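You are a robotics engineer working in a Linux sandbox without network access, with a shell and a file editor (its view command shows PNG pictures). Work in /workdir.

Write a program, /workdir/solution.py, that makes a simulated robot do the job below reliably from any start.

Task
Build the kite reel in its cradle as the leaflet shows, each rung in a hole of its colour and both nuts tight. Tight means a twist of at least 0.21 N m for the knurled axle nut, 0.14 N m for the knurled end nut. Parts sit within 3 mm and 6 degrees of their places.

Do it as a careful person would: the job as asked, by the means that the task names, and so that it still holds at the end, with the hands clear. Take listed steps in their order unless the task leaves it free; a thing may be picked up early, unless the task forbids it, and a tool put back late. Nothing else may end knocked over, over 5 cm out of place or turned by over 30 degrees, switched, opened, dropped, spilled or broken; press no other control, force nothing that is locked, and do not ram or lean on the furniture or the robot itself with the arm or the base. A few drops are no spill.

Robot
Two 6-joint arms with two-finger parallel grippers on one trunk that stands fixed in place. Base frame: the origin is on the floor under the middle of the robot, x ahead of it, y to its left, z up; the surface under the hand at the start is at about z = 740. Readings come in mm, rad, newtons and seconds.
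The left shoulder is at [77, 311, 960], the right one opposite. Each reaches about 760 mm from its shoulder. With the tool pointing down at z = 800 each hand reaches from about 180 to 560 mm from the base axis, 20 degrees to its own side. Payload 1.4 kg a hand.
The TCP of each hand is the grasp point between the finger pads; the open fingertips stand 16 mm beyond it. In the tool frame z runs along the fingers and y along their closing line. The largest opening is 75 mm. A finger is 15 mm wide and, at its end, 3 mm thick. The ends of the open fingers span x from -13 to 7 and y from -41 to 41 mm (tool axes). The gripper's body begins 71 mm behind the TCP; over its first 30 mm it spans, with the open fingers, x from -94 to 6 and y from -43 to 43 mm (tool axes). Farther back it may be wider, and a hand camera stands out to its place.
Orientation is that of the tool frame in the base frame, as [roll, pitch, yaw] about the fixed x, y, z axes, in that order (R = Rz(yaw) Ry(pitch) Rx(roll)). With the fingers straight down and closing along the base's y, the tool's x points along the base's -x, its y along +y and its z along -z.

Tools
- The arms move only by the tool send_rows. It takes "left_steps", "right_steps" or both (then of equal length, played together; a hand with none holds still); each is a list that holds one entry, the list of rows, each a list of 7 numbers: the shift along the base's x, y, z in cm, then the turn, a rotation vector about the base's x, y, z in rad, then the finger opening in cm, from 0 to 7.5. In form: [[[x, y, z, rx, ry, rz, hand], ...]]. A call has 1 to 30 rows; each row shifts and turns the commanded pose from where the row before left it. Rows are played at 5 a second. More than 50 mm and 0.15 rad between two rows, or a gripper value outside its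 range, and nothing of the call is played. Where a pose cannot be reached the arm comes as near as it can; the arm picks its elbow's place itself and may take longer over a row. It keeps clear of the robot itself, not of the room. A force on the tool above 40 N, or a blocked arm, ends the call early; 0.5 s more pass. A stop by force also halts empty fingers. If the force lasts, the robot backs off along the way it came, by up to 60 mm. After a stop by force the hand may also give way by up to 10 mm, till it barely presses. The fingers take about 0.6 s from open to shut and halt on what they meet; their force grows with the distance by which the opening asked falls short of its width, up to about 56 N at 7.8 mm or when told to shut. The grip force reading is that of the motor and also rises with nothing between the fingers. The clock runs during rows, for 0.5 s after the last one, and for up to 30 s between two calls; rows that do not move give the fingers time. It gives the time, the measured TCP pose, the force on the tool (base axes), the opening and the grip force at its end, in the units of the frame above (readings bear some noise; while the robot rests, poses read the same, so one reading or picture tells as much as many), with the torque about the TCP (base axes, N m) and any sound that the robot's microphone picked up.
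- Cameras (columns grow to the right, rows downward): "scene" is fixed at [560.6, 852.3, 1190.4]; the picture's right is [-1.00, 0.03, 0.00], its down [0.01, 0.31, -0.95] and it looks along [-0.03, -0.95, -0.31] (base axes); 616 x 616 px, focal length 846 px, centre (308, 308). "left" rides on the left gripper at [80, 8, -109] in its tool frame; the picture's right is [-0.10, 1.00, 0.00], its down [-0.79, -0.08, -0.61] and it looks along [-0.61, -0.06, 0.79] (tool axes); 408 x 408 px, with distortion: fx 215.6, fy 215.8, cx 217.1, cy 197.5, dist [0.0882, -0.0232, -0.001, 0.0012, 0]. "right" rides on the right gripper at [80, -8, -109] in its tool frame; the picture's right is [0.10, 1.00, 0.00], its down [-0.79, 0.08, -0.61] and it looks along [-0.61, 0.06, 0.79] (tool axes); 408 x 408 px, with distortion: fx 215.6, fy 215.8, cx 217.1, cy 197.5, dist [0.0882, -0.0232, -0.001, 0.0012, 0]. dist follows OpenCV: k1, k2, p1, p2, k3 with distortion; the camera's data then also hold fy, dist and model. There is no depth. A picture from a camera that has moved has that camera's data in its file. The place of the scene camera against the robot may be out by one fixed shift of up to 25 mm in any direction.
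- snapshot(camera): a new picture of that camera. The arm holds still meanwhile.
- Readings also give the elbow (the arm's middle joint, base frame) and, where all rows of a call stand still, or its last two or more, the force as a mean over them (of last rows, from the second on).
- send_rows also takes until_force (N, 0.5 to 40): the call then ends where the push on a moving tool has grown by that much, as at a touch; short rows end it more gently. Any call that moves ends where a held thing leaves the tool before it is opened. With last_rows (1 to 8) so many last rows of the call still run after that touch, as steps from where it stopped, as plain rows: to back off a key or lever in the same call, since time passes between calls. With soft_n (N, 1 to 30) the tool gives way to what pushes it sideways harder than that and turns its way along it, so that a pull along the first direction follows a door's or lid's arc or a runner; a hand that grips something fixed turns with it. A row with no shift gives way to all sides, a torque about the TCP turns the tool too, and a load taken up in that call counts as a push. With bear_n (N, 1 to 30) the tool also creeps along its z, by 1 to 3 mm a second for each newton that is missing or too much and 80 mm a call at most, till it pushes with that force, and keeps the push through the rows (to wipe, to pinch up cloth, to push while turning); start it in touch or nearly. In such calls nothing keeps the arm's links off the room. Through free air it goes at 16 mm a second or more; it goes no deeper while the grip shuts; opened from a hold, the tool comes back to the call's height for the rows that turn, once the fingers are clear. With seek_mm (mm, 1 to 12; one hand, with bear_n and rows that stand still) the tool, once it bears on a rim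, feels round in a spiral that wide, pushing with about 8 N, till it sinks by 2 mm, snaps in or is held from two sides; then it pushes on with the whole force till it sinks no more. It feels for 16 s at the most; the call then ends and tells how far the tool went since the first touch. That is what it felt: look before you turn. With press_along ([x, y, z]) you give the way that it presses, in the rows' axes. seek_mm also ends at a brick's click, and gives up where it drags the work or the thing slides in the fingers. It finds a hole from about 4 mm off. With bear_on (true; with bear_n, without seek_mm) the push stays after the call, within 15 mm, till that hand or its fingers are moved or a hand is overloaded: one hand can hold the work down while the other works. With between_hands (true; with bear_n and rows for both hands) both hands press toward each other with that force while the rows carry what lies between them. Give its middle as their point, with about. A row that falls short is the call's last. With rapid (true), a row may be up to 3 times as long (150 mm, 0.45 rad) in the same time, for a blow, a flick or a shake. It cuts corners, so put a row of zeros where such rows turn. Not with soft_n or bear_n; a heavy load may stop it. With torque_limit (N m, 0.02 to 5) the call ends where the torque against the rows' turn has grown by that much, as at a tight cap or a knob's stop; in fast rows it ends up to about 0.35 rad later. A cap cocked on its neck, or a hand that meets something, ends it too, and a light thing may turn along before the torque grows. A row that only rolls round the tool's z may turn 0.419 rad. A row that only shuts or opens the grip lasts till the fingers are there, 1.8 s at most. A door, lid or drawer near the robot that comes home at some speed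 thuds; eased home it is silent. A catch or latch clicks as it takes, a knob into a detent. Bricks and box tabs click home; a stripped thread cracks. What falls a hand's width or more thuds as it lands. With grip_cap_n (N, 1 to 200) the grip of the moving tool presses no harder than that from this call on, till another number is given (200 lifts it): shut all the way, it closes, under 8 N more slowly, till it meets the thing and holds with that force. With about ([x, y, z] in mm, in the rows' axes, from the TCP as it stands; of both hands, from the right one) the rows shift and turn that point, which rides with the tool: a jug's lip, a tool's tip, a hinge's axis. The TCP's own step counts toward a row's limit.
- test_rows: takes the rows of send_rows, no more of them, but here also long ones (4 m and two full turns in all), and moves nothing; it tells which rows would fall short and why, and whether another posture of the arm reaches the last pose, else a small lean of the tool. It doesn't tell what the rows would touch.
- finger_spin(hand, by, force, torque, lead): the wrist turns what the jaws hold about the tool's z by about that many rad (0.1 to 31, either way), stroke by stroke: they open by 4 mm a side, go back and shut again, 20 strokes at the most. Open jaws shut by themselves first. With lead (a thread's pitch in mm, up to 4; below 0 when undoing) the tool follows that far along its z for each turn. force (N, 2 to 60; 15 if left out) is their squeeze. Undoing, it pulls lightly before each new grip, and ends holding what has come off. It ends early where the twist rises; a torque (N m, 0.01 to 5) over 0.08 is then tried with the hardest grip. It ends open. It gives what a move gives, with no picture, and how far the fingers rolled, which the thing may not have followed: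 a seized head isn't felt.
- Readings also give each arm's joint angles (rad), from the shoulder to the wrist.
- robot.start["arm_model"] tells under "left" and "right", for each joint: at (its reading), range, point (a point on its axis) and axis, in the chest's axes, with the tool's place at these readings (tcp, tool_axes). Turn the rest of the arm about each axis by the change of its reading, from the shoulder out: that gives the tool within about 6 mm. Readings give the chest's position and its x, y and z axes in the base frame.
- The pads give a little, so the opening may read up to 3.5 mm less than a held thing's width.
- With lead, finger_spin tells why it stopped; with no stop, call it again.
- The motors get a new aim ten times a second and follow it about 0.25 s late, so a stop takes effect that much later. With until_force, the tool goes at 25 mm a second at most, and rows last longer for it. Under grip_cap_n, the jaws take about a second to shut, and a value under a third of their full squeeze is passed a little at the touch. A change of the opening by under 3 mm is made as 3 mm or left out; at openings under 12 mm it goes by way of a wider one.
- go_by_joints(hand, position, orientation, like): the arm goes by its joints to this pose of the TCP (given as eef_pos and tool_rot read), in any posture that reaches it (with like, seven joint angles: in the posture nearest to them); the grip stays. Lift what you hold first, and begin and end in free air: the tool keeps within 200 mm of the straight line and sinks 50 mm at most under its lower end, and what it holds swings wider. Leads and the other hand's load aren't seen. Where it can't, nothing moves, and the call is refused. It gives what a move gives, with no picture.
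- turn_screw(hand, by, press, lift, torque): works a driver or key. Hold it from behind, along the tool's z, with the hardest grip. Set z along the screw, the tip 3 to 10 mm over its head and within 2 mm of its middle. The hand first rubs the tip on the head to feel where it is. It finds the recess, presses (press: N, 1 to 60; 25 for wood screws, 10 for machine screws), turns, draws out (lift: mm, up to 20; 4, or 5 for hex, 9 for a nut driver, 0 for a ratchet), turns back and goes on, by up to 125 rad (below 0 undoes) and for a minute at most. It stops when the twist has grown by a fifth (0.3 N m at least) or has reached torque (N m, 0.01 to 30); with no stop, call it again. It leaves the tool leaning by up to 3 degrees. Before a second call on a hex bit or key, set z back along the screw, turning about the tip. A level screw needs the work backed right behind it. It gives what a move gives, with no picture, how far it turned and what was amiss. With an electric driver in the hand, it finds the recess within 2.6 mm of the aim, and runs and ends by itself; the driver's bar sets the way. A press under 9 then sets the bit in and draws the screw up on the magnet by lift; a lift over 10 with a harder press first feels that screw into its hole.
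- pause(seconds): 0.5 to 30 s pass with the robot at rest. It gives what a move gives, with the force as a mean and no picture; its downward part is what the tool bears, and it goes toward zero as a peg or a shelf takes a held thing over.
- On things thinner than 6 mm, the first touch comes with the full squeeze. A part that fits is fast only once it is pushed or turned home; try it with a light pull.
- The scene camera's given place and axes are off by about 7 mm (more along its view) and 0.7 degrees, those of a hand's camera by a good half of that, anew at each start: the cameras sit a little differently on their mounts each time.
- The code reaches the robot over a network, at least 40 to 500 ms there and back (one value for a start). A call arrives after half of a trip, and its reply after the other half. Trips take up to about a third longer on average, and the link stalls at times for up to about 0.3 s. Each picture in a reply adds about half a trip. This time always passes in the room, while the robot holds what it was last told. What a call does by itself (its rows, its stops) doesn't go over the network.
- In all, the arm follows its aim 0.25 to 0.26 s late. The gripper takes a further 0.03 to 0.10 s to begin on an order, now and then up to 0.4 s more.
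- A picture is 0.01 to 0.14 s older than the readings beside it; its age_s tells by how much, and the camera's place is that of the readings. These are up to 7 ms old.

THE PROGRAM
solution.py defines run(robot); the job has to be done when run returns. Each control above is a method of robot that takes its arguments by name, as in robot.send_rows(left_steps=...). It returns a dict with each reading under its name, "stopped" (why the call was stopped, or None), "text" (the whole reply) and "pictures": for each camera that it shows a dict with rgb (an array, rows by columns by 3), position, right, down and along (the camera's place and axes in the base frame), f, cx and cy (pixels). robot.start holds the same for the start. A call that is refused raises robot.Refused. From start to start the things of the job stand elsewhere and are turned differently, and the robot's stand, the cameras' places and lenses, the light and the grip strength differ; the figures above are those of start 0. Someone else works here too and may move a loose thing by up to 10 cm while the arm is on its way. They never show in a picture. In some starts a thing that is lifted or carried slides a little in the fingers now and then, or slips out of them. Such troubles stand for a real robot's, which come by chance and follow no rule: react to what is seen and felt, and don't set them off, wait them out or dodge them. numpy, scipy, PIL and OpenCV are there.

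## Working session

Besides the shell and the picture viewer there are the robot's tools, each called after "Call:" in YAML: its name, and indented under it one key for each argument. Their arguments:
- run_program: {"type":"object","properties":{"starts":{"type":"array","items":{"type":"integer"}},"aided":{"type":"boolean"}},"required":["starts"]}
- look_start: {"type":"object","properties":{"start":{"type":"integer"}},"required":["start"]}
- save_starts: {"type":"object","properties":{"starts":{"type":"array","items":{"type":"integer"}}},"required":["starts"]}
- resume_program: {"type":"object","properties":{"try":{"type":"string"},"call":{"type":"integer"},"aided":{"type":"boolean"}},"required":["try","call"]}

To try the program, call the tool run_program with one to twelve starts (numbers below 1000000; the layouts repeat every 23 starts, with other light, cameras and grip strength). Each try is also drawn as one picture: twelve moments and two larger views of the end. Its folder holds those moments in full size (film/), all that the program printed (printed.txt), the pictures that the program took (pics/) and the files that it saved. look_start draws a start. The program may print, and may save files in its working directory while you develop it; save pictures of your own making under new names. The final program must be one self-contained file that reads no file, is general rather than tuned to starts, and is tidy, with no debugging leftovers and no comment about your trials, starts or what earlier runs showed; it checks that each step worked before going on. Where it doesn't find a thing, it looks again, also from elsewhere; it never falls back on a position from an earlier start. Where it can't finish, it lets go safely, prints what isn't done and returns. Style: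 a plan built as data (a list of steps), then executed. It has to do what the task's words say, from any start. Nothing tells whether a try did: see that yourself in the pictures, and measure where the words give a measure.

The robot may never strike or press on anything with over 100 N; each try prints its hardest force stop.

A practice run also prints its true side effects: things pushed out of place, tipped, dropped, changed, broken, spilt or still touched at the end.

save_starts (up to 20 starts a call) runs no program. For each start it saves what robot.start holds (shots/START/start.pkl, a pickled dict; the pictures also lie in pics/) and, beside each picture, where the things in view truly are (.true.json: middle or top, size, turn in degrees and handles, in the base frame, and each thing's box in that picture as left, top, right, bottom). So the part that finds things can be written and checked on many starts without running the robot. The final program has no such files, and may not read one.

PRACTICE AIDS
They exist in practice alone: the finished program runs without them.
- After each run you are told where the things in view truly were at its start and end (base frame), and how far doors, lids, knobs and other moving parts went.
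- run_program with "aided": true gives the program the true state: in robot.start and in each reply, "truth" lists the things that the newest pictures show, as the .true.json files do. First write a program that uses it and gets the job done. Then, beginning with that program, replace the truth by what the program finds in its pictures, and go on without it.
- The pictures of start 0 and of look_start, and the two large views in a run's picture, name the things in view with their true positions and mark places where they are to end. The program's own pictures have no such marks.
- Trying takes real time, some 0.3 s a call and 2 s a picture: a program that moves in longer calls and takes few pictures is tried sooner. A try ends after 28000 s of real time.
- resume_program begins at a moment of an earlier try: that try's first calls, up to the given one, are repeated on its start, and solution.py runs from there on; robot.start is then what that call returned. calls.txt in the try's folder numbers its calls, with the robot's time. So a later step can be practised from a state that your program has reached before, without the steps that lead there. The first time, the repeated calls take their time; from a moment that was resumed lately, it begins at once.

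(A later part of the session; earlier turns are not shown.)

View /tmp/a.png

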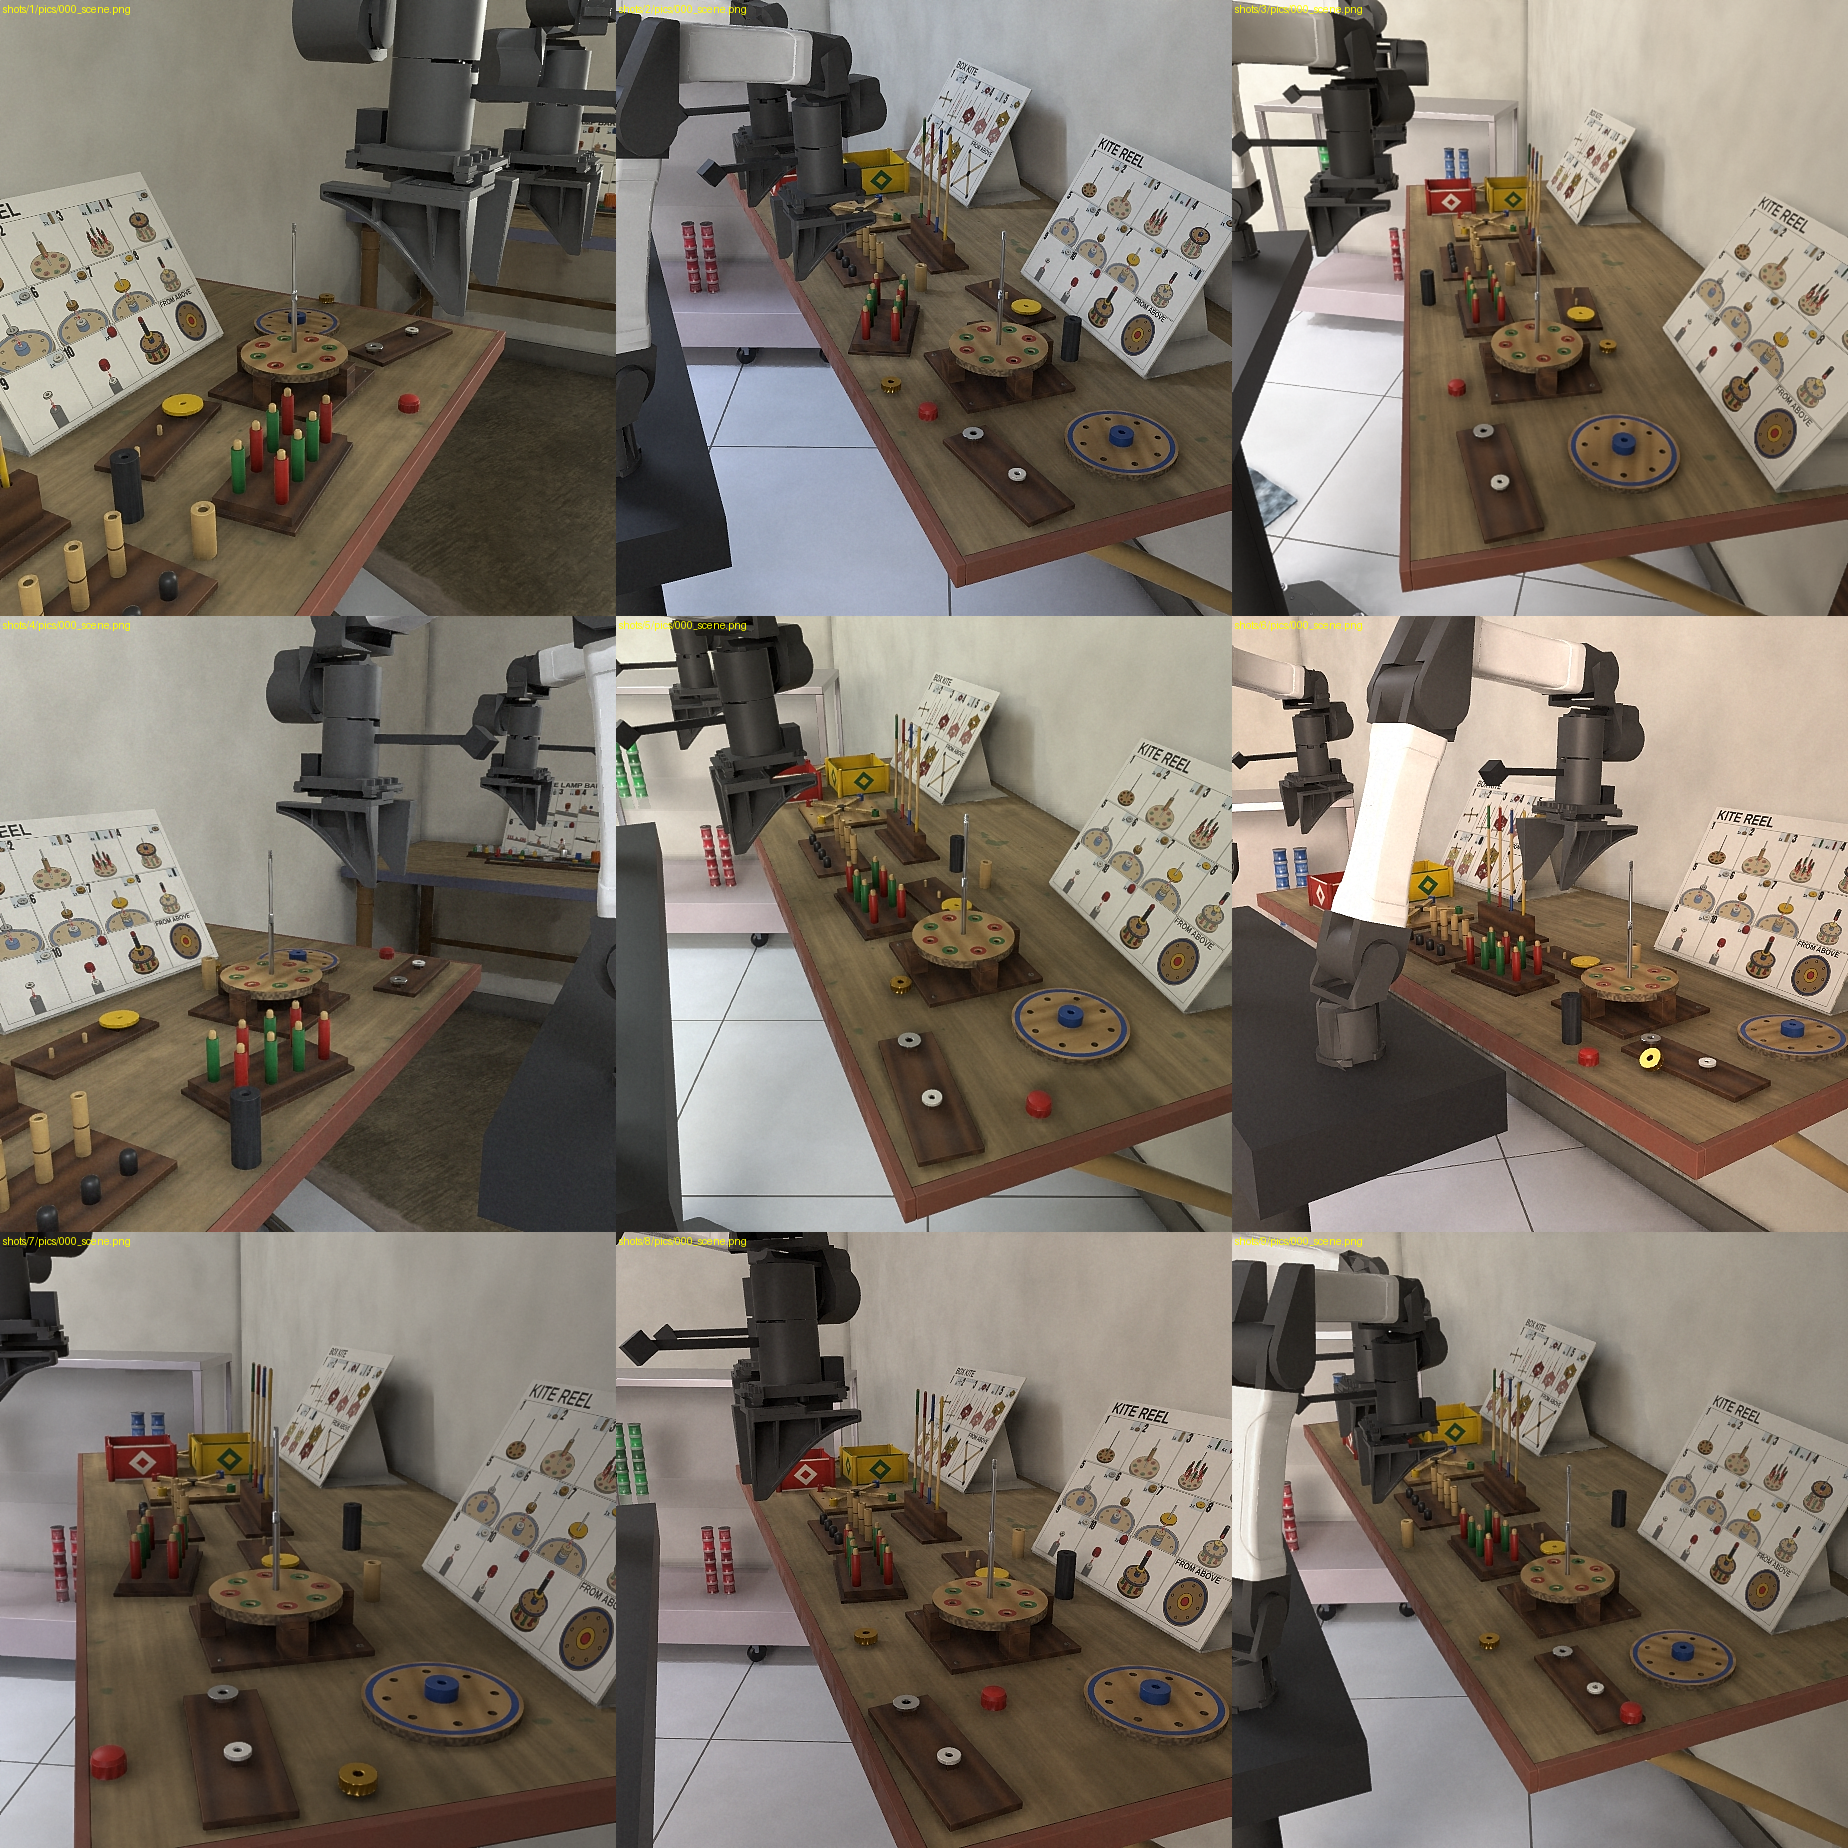

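View /tmp/b.png

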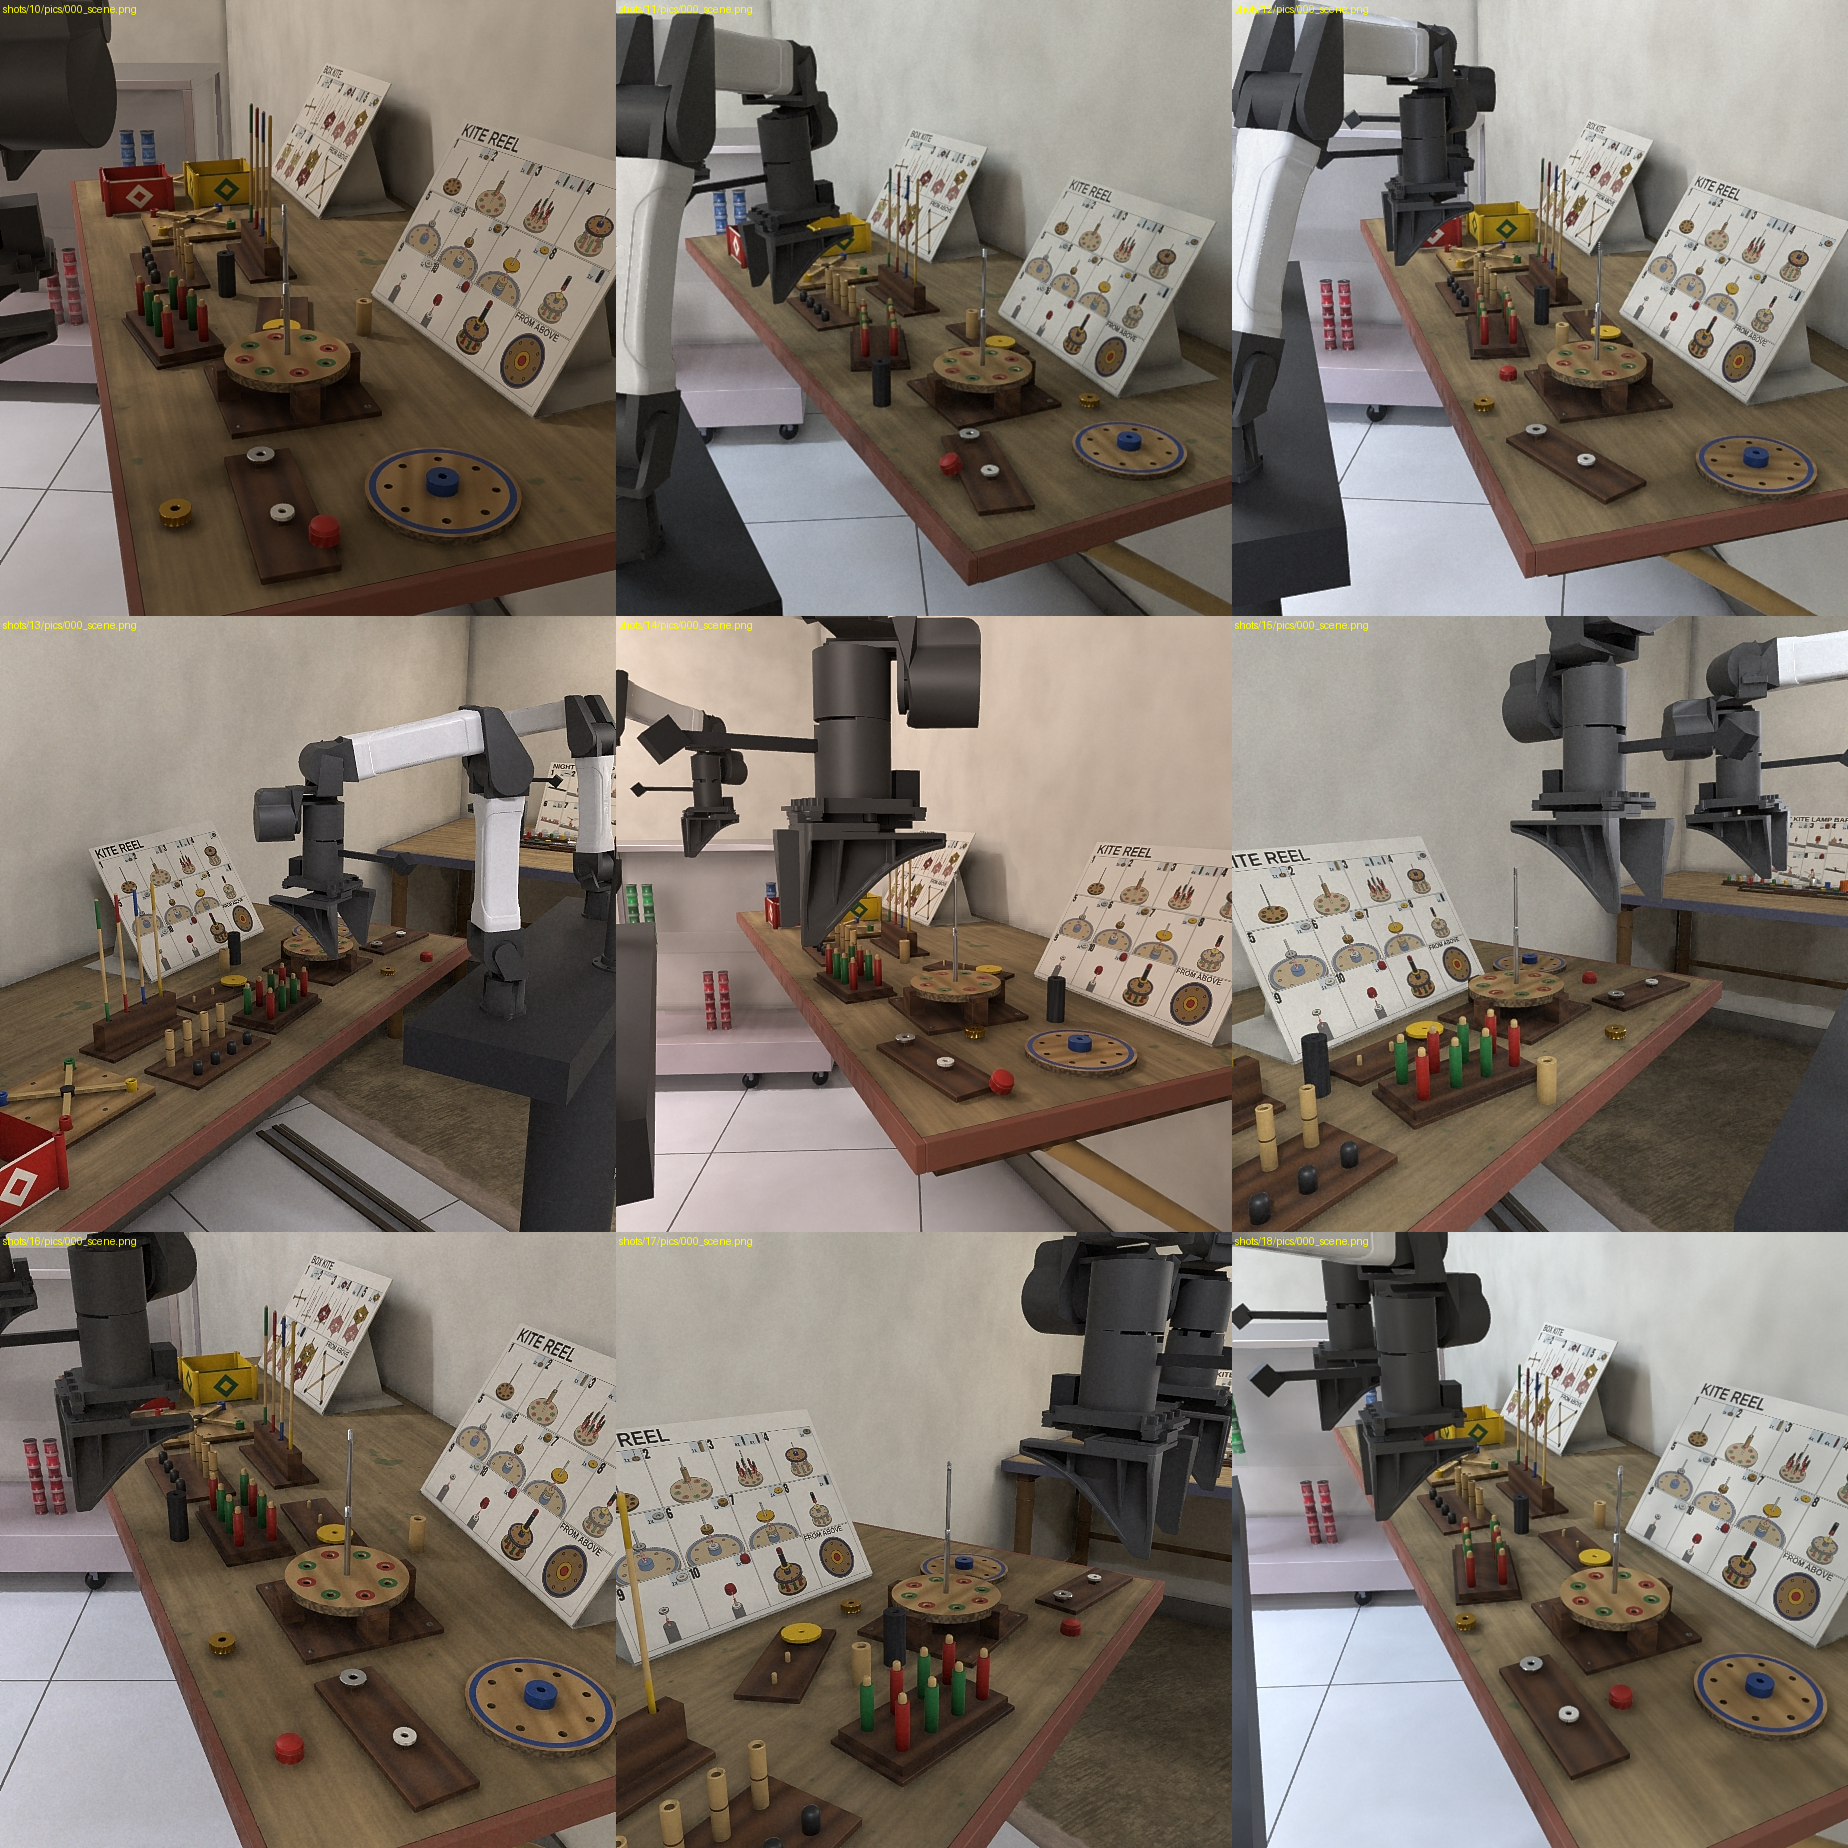

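```bash
cd /workdir; cat > tools/tab.py <<'E'
import json,pickle,numpy as np,sys
for s in range(int(sys.argv[1]),int(sys.argv[2])):
    T={}
    for c in ['scene','left','right']:
        for t in json.load(open(f'shots/{s}/pics/000_{c}.true.json'))['things']:
            T[(t['name'],tuple(t['centre']))]=t
    d=pickle.load(open(f'shots/{s}/start.pkl','rb'))
    print('==',s,'L',d['left_eef_pos'],'R',d['right_eef_pos'],'cam',d['pictures']['scene']['position'],d['pictures']['scene']['f'], 'chest',d['chest position'])
    r=[t for t in T.values() if 'rung' in t['name']]
    print('  rungs',len(r),np.mean([t['centre'] for t in r],0).round(),r[0]['yaw'],r[0]['size'], end=' ')
    for t in T.values():
        if 'rung' not in t['name']:
            print('|',t['name'].replace('knurled ',''),[int(x) for x in t['centre']],('TILT%d'%t['tilt'] if t['tilt'] else ''),end='')
    print()
E
python3 tools/tab.py 0 26
```

```text
== 0 L [256.3, 463.4, 1025.5] R [251.6, -109.2, 1030.6] cam [ 560.6  852.3 1190.4] 846.2 chest [-0.1, -0.1, 960.0]
  rungs 8 [559. 162. 782.] -127.0 [14.0, 14.0, 67.0] | top cheek [408, -342, 752] | hub tube [687, 111, 765] | steel washer [362, -144, 757] | finger guard [706, -87, 757] | rubber sleeve [543, -237, 775] | nylon washer [287, -209, 757] | axle nut [414, 19, 747] | end nut [426, -178, 749] 
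== 1 L [305.3, 309.1, 1029.5] R [271.7, -24.8, 997.7] cam [ 187.1  771.2 1168.6] 674.3 chest [0.0, -0.0, 960.1]
  rungs 8 [518. 206. 782.] -84.0 [14.0, 14.0, 67.0] | top cheek [729, -206, 752] | hub tube [522, 349, 765] | steel washer [559, -148, 757] | finger guard [702, 149, 757] | rubber sleeve [622, 340, 775] | nylon washer [531, -244, 757] | axle nut [741, -347, 747] | end nut [452, -10, 749] 
== 2 L [301.1, 145.9, 997.7] R [303.1, -141.1, 997.8] cam [  134.1 -1092.   1412.9] 846.2 chest [0.1, 0.1, 960.1]
  rungs 8 [505.  96. 782.] -116.0 [14.0, 14.0, 67.0] | top cheek [694, -330, 752] | hub tube [617, 225, 765] | steel washer [510, -257, 757] | finger guard [753, 61, 757] | rubber sleeve [750, -96, 775] | nylon washer [526, -356, 757] | axle nut [452, -87, 747] | end nut [478, -172, 749] 
== 3 L [291.3, 267.6, 1022.4] R [272.8, -10.5, 998.1] cam [ 398.1 -791.8 1264.2] 569.7 chest [-0.1, 0.1, 959.9]
  rungs 8 [507. 213. 782.] -88.0 [14.0, 14.0, 67.0] | top cheek [644, -226, 752] | hub tube [579, 343, 765] | steel washer [462, -168, 757] | finger guard [686, 147, 757] | rubber sleeve [401, 278, 775] | nylon washer [471, -267, 757] | axle nut [706, 36, 747] | end nut [434, -43, 749] 
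== 4 L [326.5, 222.2, 997.8] R [295.3, -406.2, 995.7] cam [  84.2  861.7 1106.7] 667.7 chest [0.0, 0.1, 960.0]
  rungs 8 [448. 249. 782.] -106.0 [14.0, 14.0, 67.0] | top cheek [637, -147, 752] | hub tube [702, 28, 765] | steel washer [432, -111, 757] | finger guard [703, 226, 757] | rubber sleeve [386, 391, 775] | nylon washer [434, -211, 757] | axle nut [748, -43, 747] | end nut [515, -265, 749] 
== 5 L [238.7, 484.8, 996.5] R [267.2, -59.9, 997.8] cam [ 241.5 -772.3 1263.4] 633.5 chest [-0.2, -0.0, 960.2]
  rungs 8 [498. 158. 782.] -88.0 [14.0, 14.0, 67.0] | top cheek [637, -239, 752] | hub tube [721, 182, 765] | steel washer [427, -212, 757] | finger guard [625, 96, 757] | rubber sleeve [701, 271, 775] | nylon washer [417, -311, 757] | axle nut [461, -82, 747] | end nut [526, -353, 749] 
== 6 L [277.1, 443.1, 996.8] R [353.2, -231.9, 997.7] cam [ -200.3 -1048.3  1200.2] 803.5 chest [0.1, 0.0, 960.0]
  rungs 8 [496.  97. 782.] -83.0 [14.0, 14.0, 67.0] | top cheek [673, -378, 752] | hub tube [700, -16, 765] | steel washer [489, -286, 757] | finger guard [632, 39, 757] | rubber sleeve [422, -197, 775] | nylon washer [495, -386, 757] | axle nut [451, -331, 752] TILT40| end nut [398, -265, 749] 
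== 7 L [205.7, 513.8, 997.3] R [270.9, -38.5, 998.0] cam [ 384.1 -781.5 1105. ] 794.7 chest [0.2, -0.2, 960.2]
  rungs 8 [464. 286. 782.] -102.0 [14.0, 14.0, 67.0] | top cheek [681, -154, 752] | hub tube [712, 125, 765] | steel washer [481, -115, 757] | finger guard [625, 255, 757] | rubber sleeve [758, 342, 775] | nylon washer [477, -215, 757] | axle nut [561, -264, 747] | end nut [377, -191, 749] 
== 8 L [296.8, 261.3, 998.0] R [270.4, -40.6, 998.0] cam [ 223.9 -712.1 1140.8] 694.6 chest [0.1, -0.0, 960.1]
  rungs 8 [470. 292. 782.] -98.0 [14.0, 14.0, 67.0] | top cheek [666, -171, 752] | hub tube [748, 316, 765] | steel washer [404, -106, 757] | finger guard [648, 209, 757] | rubber sleeve [731, 130, 775] | nylon washer [413, -205, 757] | axle nut [410, 78, 747] | end nut [502, -112, 749] 
== 9 L [288.1, 168.1, 998.0] R [266.2, -59.9, 997.7] cam [   53.2 -1128.2  1392.8] 846.2 chest [0.0, -0.1, 960.0]
  rungs 8 [516. 166. 782.] -89.0 [14.0, 14.0, 67.0] | top cheek [646, -274, 752] | hub tube [396, 273, 765] | steel washer [487, -208, 757] | finger guard [626, 121, 757] | rubber sleeve [802, 204, 775] | nylon washer [489, -308, 757] | axle nut [408, -125, 747] | end nut [506, -374, 757] 
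== 10 L [325.9, 222.3, 998.0] R [288.3, -422.1, 995.8] cam [ 407.1 -865.5 1221.5] 835.2 chest [0.0, 0.2, 960.3]
  rungs 8 [510. 204. 782.] -80.0 [14.0, 14.0, 67.0] | top cheek [707, -251, 752] | hub tube [768, 139, 765] | steel washer [550, -153, 757] | finger guard [653, 154, 757] | rubber sleeve [615, 344, 775] | nylon washer [546, -253, 757] | axle nut [453, -213, 747] | end nut [575, -289, 757] 
== 11 L [210.0, 513.5, 993.0] R [269.0, -46.7, 998.0] cam [  20.4 -985.3 1303.1] 846.2 chest [0.1, -0.1, 960.0]
  rungs 8 [550. 293. 782.] -111.0 [14.0, 14.0, 67.0] | top cheek [709, -192, 752] | hub tube [721, 265, 773] | steel washer [526, -82, 757] | finger guard [740, 197, 757] | rubber sleeve [471, 93, 775] | nylon washer [502, -179, 757] | axle nut [749, -50, 747] | end nut [468, -136, 755] TILT25
== 12 L [339.7, 272.0, 997.8] R [272.8, -15.7, 998.1] cam [  134.5 -1114.2  1291.3] 846.2 chest [-0.0, -0.1, 960.0]
  rungs 8 [480. 251. 782.] -100.0 [14.0, 14.0, 67.0] | top cheek [681, -274, 752] | hub tube [572, 163, 765] | steel washer [436, -127, 757] | finger guard [661, 187, 757] | rubber sleeve [582, 306, 775] | nylon washer [472, -220, 757] | axle nut [392, -12, 747] | end nut [455, 84, 749] 
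== 13 L [224.1, 497.5, 996.7] R [288.4, -418.9, 995.0] cam [-304.4 1487.9 1356.4] 846.2 chest [0.0, 0.1, 960.1]
  rungs 8 [504. 260. 782.] -86.0 [14.0, 14.0, 67.0] | top cheek [684, -212, 752] | hub tube [725, 129, 765] | steel washer [514, -166, 757] | finger guard [647, 202, 757] | rubber sleeve [737, 77, 775] | nylon washer [501, -265, 757] | axle nut [421, -36, 747] | end nut [389, -163, 749] 
== 14 L [237.3, 486.0, 997.3] R [279.7, -433.8, 996.0] cam [ 194.6 -867.  1078.2] 612.4 chest [-0.0, 0.1, 960.0]
  rungs 8 [503. 204. 782.] -85.0 [14.0, 14.0, 67.0] | top cheek [695, -236, 752] | hub tube [663, 344, 765] | steel washer [483, -121, 757] | finger guard [771, 157, 757] | rubber sleeve [745, -107, 775] | nylon washer [500, -219, 757] | axle nut [595, -119, 747] | end nut [540, -293, 755] TILT28
== 15 L [313.5, 240.0, 998.0] R [265.1, -67.0, 998.0] cam [  95.3  713.3 1083.9] 595.5 chest [0.0, 0.0, 960.0]
  rungs 8 [536. 232. 782.] -106.0 [14.0, 14.0, 67.0] | top cheek [757, -238, 752] | hub tube [432, 203, 765] | steel washer [512, -134, 757] | finger guard [667, 156, 757] | rubber sleeve [663, 337, 775] | nylon washer [489, -231, 757] | axle nut [449, -5, 747] | end nut [606, -215, 749] 
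== 16 L [199.4, 519.0, 998.3] R [271.6, -33.0, 998.1] cam [ 225.3 -692.9 1277.1] 790.2 chest [-0.1, 0.0, 959.9]
  rungs 8 [514. 297. 782.] -90.0 [14.0, 14.0, 67.0] | top cheek [680, -191, 752] | hub tube [727, 159, 765] | steel washer [513, -97, 757] | finger guard [626, 216, 757] | rubber sleeve [425, 318, 775] | nylon washer [521, -197, 757] | axle nut [405, 26, 747] | end nut [417, -163, 749] 
== 17 L [304.2, 137.9, 997.6] R [307.8, -128.6, 998.3] cam [ 185.3  657.2 1154.5] 675.9 chest [-0.1, 0.1, 960.0]
  rungs 8 [515. 125. 782.] -101.0 [14.0, 14.0, 67.0] | top cheek [704, -313, 752] | hub tube [625, 91, 765] | steel washer [509, -265, 757] | finger guard [751, 50, 757] | rubber sleeve [622, 26, 775] | nylon washer [492, -364, 757] | axle nut [764, -73, 747] | end nut [466, -179, 749] 
== 18 L [300.1, 146.9, 1021.8] R [314.2, -115.1, 998.0] cam [ 231.1 -752.9 1240.5] 630.1 chest [-0.1, -0.1, 960.0]
  rungs 8 [504. 113. 782.] -105.0 [14.0, 14.0, 67.0] | top cheek [700, -305, 752] | hub tube [762, 197, 765] | steel washer [470, -157, 757] | finger guard [679, 62, 757] | rubber sleeve [622, 239, 775] | nylon washer [473, -257, 757] | axle nut [430, -19, 747] | end nut [546, -247, 749] 
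== 19 L [326.7, 221.1, 997.8] R [292.6, -413.7, 997.1] cam [ 154.   730.9 1179.5] 717.9 chest [-0.1, 0.0, 960.0]
  rungs 8 [485. 260. 782.] -113.0 [14.0, 14.0, 67.0] | top cheek [642, -232, 752] | hub tube [731, 274, 765] | steel washer [485, -145, 757] | finger guard [640, 166, 757] | rubber sleeve [698, 19, 775] | nylon washer [485, -245, 757] | axle nut [438, -64, 747] | end nut [438, -151, 754] TILT21
== 20 L [331.7, 215.4, 997.9] R [262.8, -77.0, 997.9] cam [ 199.  -735.7 1266.1] 539.6 chest [0.0, 0.1, 960.1]
  rungs 8 [556. 210. 782.] -96.0 [14.0, 14.0, 67.0] | top cheek [680, -216, 752] | hub tube [669, 213, 765] | steel washer [544, -128, 757] | finger guard [795, 166, 757] | rubber sleeve [467, 165, 775] | nylon washer [533, -227, 757] | axle nut [454, -242, 747] | end nut [500, -304, 755] TILT26
== 21 L [256.1, 463.3, 995.6] R [312.8, -117.3, 997.9] cam [ 404.5 -833.8 1266.7] 661.0 chest [0.1, -0.1, 959.9]
  rungs 8 [501. 115. 782.] -107.0 [14.0, 14.0, 67.0] | top cheek [658, -314, 752] | hub tube [729, -115, 765] | steel washer [486, -257, 757] | finger guard [638, 67, 757] | rubber sleeve [725, 185, 775] | nylon washer [483, -357, 757] | axle nut [423, -107, 747] | end nut [541, -210, 749] 
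== 22 L [298.1, 259.2, 997.6] R [272.1, -21.0, 997.8] cam [ 351.2 -757.8 1248.3] 624.8 chest [0.1, -0.1, 960.0]
  rungs 8 [451. 270. 782.] -84.0 [14.0, 14.0, 67.0] | top cheek [690, -195, 752] | hub tube [730, 134, 765] | steel washer [500, -89, 757] | finger guard [623, 267, 757] | rubber sleeve [709, 337, 775] | nylon washer [499, -189, 757] | axle nut [618, -76, 747] | end nut [412, -196, 749] 
== 23 L [294.7, 156.3, 997.9] R [297.6, -152.0, 997.9] cam [ 534.1  774.  1253. ] 846.2 chest [0.1, 0.1, 959.9]
  rungs 8 [559. 162. 782.] -127.0 [14.0, 14.0, 67.0] | top cheek [408, -342, 752] | hub tube [687, 112, 765] | steel washer [362, -144, 757] | finger guard [707, -87, 757] | rubber sleeve [543, -237, 775] | nylon washer [287, -209, 757] | axle nut [414, 20, 747] | end nut [426, -178, 749] 
== 24 L [282.5, 275.9, 1034.7] R [301.7, -389.6, 996.0] cam [ 374.   788.8 1228.3] 576.9 chest [-0.1, 0.1, 959.8]
  rungs 8 [518. 206. 782.] -84.0 [14.0, 14.0, 67.0] | top cheek [729, -206, 752] | hub tube [522, 349, 765] | steel washer [559, -148, 757] | finger guard [702, 149, 757] | rubber sleeve [622, 340, 775] | nylon washer [531, -244, 757] | axle nut [741, -347, 747] | end nut [452, -10, 749] 
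== 25 L [256.3, 468.1, 996.7] R [302.4, -141.4, 1028.1] cam [ 208.  -838.3 1147.9] 719.3 chest [-0.2, 0.1, 959.9]
  rungs 8 [505.  96. 782.] -116.0 [14.0, 14.0, 67.0] | top cheek [694, -330, 752] | hub tube [617, 225, 765] | steel washer [510, -257, 757] | finger guard [753, 61, 757] | rubber sleeve [750, -96, 775] | nylon washer [526, -356, 757] | axle nut [452, -87, 747] | end nut [478, -172, 749] 
```

```bash
cd /workdir; cat > tools/reach.py <<'E'
import json,pickle,numpy as np,sys
for s in range(23):
    T={}
    for ss in (s,s+23):
      if ss>39: continue
      for c in ['scene','left','right']:
        for t in json.load(open(f'shots/{ss}/pics/000_{c}.true.json'))['things']:
            if 'rung' not in t['name']: T[t['name']]=t
    o=''
    for n in ['hub tube','top cheek','steel washer','knurled axle nut','finger guard','rubber sleeve','nylon washer','knurled end nut']:
        t=T[n];c=np.array(t['centre'])
        rl=np.hypot(c[0]-60,c[1]-300);rr=np.hypot(c[0]-60,c[1]+300)
        o+=' %s %s%d%s |'%(n.replace('knurled ','')[:8],'L' if rl<rr else 'R',min(rl,rr),'*' if min(rl,rr)>695 else ' ')
    print('%2d'%s,o, [ (n[:9],t['size']) for n,t in T.items() if t['tilt']])
E
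python3 tools/reach.py
python3 - <<'E'
import pickle,numpy as np
for s in range(0,8):
    d=pickle.load(open(f'/workdir/shots/{s}/start.pkl','rb'))
    for h in ['left','right']:
        m=d['arm_model'][h];P=np.array(m['point']);A=np.array(m['axis']);R=np.array(m['tool_axes']).T;t=np.array(m['tcp'])
        from scipy.spatial.transform import Rotation as Ro
        Rr=Ro.from_euler('xyz',d[h+'_tool_rot']).as_matrix();p=d['pictures'][h]
        C=np.array([p['right'],p['down'],p['along']]).T
        print(s,h,P[0],np.linalg.norm(P[3]-P[1]).round(1),np.linalg.norm(P[4]-P[3]).round(1),(R.T@(P[6]-t)).round(1),'cam',(Rr.T@(p['position']-d[h+'_eef_pos'])).round(1),(Rr.T@C).T.round(3).tolist(),p['f'],p['fy'],p['cx'],p['cy'],p['dist'])
E
```

```text
 0  hub tube L654  | top chee R350  | steel wa R339  | axle nut L451  | finger g R681  | rubber s R487  | nylon wa R244  | end nut R385  | []
 1  hub tube L464  | top chee R675  | steel wa R521  | axle nut R682  | finger g L659  | rubber s L563  | nylon wa R474  | end nut R487  | []
 2  hub tube L562  | top chee R634  | steel wa R452  | axle nut R446  | finger g L733* | rubber s R719* | nylon wa R469  | end nut R437  | []
 3  hub tube L520  | top chee R588  | steel wa R423  | axle nut L697* | finger g L644  | rubber s L341  | nylon wa R412  | end nut R453  | []
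 4  hub tube L697* | top chee R596  | steel wa R417  | axle nut R734* | finger g L647  | rubber s L338  | nylon wa R384  | end nut R456  | []
 5  hub tube L671  | top chee R580  | steel wa R377  | axle nut R456  | finger g L600  | rubber s L641  | nylon wa R357  | end nut R469  | []
 6  hub tube R700* | top chee R617  | steel wa R429  | axle nut R392  | finger g L628  | rubber s R376  | nylon wa R443  | end nut R339  | [('knurled a', [29.0, 29.0, 14.0])]
 7  hub tube L675  | top chee R637  | steel wa R459  | axle nut R502  | finger g L566  | rubber s L699* | nylon wa R425  | end nut R335  | []
 8  hub tube L688  | top chee R619  | steel wa R394  | axle nut L414  | finger g L595  | rubber s L692  | nylon wa R365  | end nut R480  | []
 9  hub tube L337  | top chee R586  | steel wa R436  | axle nut R389  | finger g L593  | rubber s L748* | nylon wa R429  | end nut R452  | []
10  hub tube L726* | top chee R648  | steel wa R511  | axle nut R402  | finger g L610  | rubber s L556  | nylon wa R488  | end nut R515  | []
11  hub tube L661  | top chee R657  | steel wa R514  | axle nut R732* | finger g L687  | rubber s L460  | nylon wa R458  | end nut R439  | [('knurled e', [27.0, 27.0, 19.0])]
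12  hub tube L530  | top chee R621  | steel wa R413  | axle nut R439  | finger g L611  | rubber s L522  | nylon wa R419  | end nut L450  | []
13  hub tube L686  | top chee R630  | steel wa R473  | axle nut R447  | finger g L595  | rubber s L712* | nylon wa R442  | end nut R356  | []
14  hub tube L604  | top chee R638  | steel wa R459  | axle nut R564  | finger g L725* | rubber s R711* | nylon wa R447  | end nut R480  | [('knurled e', [27.0, 27.0, 19.0])]
15  hub tube L384  | top chee R699* | steel wa R481  | axle nut R488  | finger g L623  | rubber s L604  | nylon wa R434  | end nut R552  | []
16  hub tube L681  | top chee R629  | steel wa R496  | axle nut L440  | finger g L572  | rubber s L365  | nylon wa R472  | end nut R382  | []
17  hub tube L602  | top chee R644  | steel wa R450  | axle nut R739* | finger g L734* | rubber s L625  | nylon wa R436  | end nut R423  | []
18  hub tube L709* | top chee R640  | steel wa R434  | axle nut R464  | finger g L663  | rubber s L565  | nylon wa R415  | end nut R488  | []
19  hub tube L671  | top chee R585  | steel wa R452  | axle nut R445  | finger g L595  | rubber s L697* | nylon wa R428  | end nut R406  | [('knurled e', [27.0, 27.0, 19.0])]
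20  hub tube L615  | top chee R625  | steel wa R513  | axle nut R398  | finger g L747* | rubber s L428  | nylon wa R478  | end nut R440  | [('knurled e', [27.0, 27.0, 19.0])]
21  hub tube R694  | top chee R598  | steel wa R428  | axle nut R411  | finger g L623  | rubber s L674  | nylon wa R426  | end nut R489  | []
22  hub tube L690  | top chee R638  | steel wa R487  | axle nut R601  | finger g L563  | rubber s L650  | nylon wa R452  | end nut R367  | []
0 left [ 60.  300.  -40.9] 264.0 252.3 [ -44.   -0. -131.] cam [  81.1    7.9 -109.3] [[-0.098, 0.995, -0.001], [-0.787, -0.078, -0.612], [-0.61, -0.06, 0.79]] 215.6 215.8 217.1 197.5 [ 0.0882 -0.0232 -0.001   0.0012  0.    ]
0 right [  60.  -300.   -40.9] 264.0 252.2 [-4.41e+01  1.00e-01 -1.31e+02] cam [  81.2   -7.9 -109.6] [[0.097, 0.995, 0.001], [-0.787, 0.077, -0.613], [-0.61, 0.059, 0.79]] 215.6 215.8 217.1 197.5 [ 0.0882 -0.0232 -0.001   0.0012  0.    ]
1 left [ 60.  300.  -40.9] 264.0 252.3 [ -43.9    0.  -130.9] cam [  80.3    8.6 -109.7] [[-0.099, 0.995, 0.0], [-0.787, -0.078, -0.612], [-0.609, -0.061, 0.791]] 215.6 215.8 217.1 197.5 [ 0.0882 -0.0232 -0.001   0.0012  0.    ]
1 right [  60.  -300.   -40.9] 264.0 252.3 [ -44.    0. -131.] cam [  80.9   -7.1 -109.4] [[0.096, 0.995, 0.0], [-0.786, 0.076, -0.613], [-0.611, 0.059, 0.79]] 215.6 215.8 217.1 197.5 [ 0.0882 -0.0232 -0.001   0.0012  0.    ]
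2 left [ 60.  300.  -40.9] 264.0 252.2 [ -44.    0. -131.] cam [  78.8    7.  -109.8] [[-0.096, 0.995, -0.001], [-0.789, -0.076, -0.609], [-0.607, -0.058, 0.793]] 215.6 215.8 217.1 197.5 [ 0.0882 -0.0232 -0.001   0.0012  0.    ]
2 right [  60.  -300.   -40.9] 264.0 252.2 [ -43.9    0.  -131. ] cam [  78.8   -7.7 -109.7] [[0.099, 0.995, 0.0], [-0.789, 0.079, -0.61], [-0.607, 0.06, 0.792]] 215.6 215.8 217.1 197.5 [ 0.0882 -0.0232 -0.001   0.0012  0.    ]
3 left [ 60.  300.  -40.9] 264.0 252.2 [ -44.   -0. -131.] cam [  81.4    7.9 -109.6] [[-0.098, 0.995, 0.0], [-0.787, -0.077, -0.612], [-0.609, -0.06, 0.791]] 215.6 215.8 217.1 197.5 [ 0.0882 -0.0232 -0.001   0.0012  0.    ]
3 right [  60.  -300.   -40.9] 264.0 252.2 [ -44.   -0. -131.] cam [  81.2   -8.3 -109.6] [[0.097, 0.995, 0.002], [-0.788, 0.078, -0.611], [-0.609, 0.057, 0.791]] 215.6 215.8 217.1 197.5 [ 0.0882 -0.0232 -0.001   0.0012  0.    ]
4 left [ 60.  300.  -40.9] 264.0 252.3 [ -44.    0. -131.] cam [  79.6    7.5 -109.6] [[-0.099, 0.995, 0.0], [-0.787, -0.078, -0.612], [-0.609, -0.06, 0.791]] 215.6 215.8 217.1 197.5 [ 0.0882 -0.0232 -0.001   0.0012  0.    ]
4 right [  60.  -300.   -40.9] 264.0 252.2 [ -43.9   -0.  -131. ] cam [  79.2   -7.7 -109.7] [[0.097, 0.995, -0.0], [-0.787, 0.076, -0.612], [-0.609, 0.059, 0.791]] 215.6 215.8 217.1 197.5 [ 0.0882 -0.0232 -0.001   0.0012  0.    ]
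5 left [ 60.  300.  -40.9] 264.0 252.3 [ -44.1   -0.  -131. ] cam [  79.2    7.4 -109.5] [[-0.099, 0.995, 0.0], [-0.787, -0.078, -0.613], [-0.609, -0.061, 0.791]] 215.6 215.8 217.1 197.5 [ 0.0882 -0.0232 -0.001   0.0012  0.    ]
5 right [  60.  -300.   -40.9] 264.0 252.2 [ -44.   -0. -131.] cam [  79.    -7.6 -109.5] [[0.096, 0.995, -0.0], [-0.787, 0.075, -0.612], [-0.61, 0.059, 0.791]] 215.6 215.8 217.1 197.5 [ 0.0882 -0.0232 -0.001   0.0012  0.    ]
6 left [ 60.  300.  -40.9] 264.0 252.3 [ -44.   -0. -131.] cam [  80.7    7.  -109.7] [[-0.099, 0.995, -0.0], [-0.786, -0.078, -0.614], [-0.611, -0.06, 0.79]] 215.6 215.8 217.1 197.5 [ 0.0882 -0.0232 -0.001   0.0012  0.    ]
6 right [  60.  -300.   -40.9] 263.9 252.3 [ -44.   -0. -131.] cam [  79.9   -9.1 -109.5] [[0.098, 0.995, -0.0], [-0.785, 0.077, -0.614], [-0.611, 0.06, 0.789]] 215.6 215.8 217.1 197.5 [ 0.0882 -0.0232 -0.001   0.0012  0.    ]
7 left [ 60.  300.  -40.9] 264.0 252.2 [-4.400e+01 -1.000e-01 -1.311e+02] cam [  80.3    6.8 -109.6] [[-0.097, 0.995, 0.001], [-0.787, -0.076, -0.612], [-0.609, -0.06, 0.791]] 215.6 215.8 217.1 197.5 [ 0.0882 -0.0232 -0.001   0.0012  0.    ]
7 right [  60.  -300.   -40.9] 264.0 252.2 [-4.40e+01 -1.00e-01 -1.31e+02] cam [  79.9   -8.7 -109.3] [[0.098, 0.995, 0.002], [-0.788, 0.079, -0.611], [-0.608, 0.058, 0.792]] 215.6 215.8 217.1 197.5 [ 0.0882 -0.0232 -0.001   0.0012  0.    ]
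```

```bash
cd /workdir; python3 -c "
from PIL import Image
a=Image.open('shots/7/pics/000_scene.png').crop((100,170,400,470)).resize((1200,1200),Image.BICUBIC)
a.save('/tmp/a.png')
a=Image.open('shots/30/pics/000_scene.png').save('/tmp/b.png')
"; cat shots/7/pics/000_scene.json shots/30/pics/000_scene.json
```

```text
{"position": [384.1, -781.5, 1105.0], "right": [0.9592, -0.2826, 0.0], "down": [-0.0764, -0.2593, -0.9628], "along": [0.2721, 0.9235, -0.2703], "f": 794.7, "cx": 308.0, "cy": 308.0, "age_s": 0.081}{"position": [192.6, -712.6, 1220.5], "right": [0.9182, -0.3961, 0.0], "down": [-0.1566, -0.363, -0.9186], "along": [0.3638, 0.8434, -0.3953], "f": 609.4, "cx": 308.0, "cy": 308.0, "age_s": 0.113}
```

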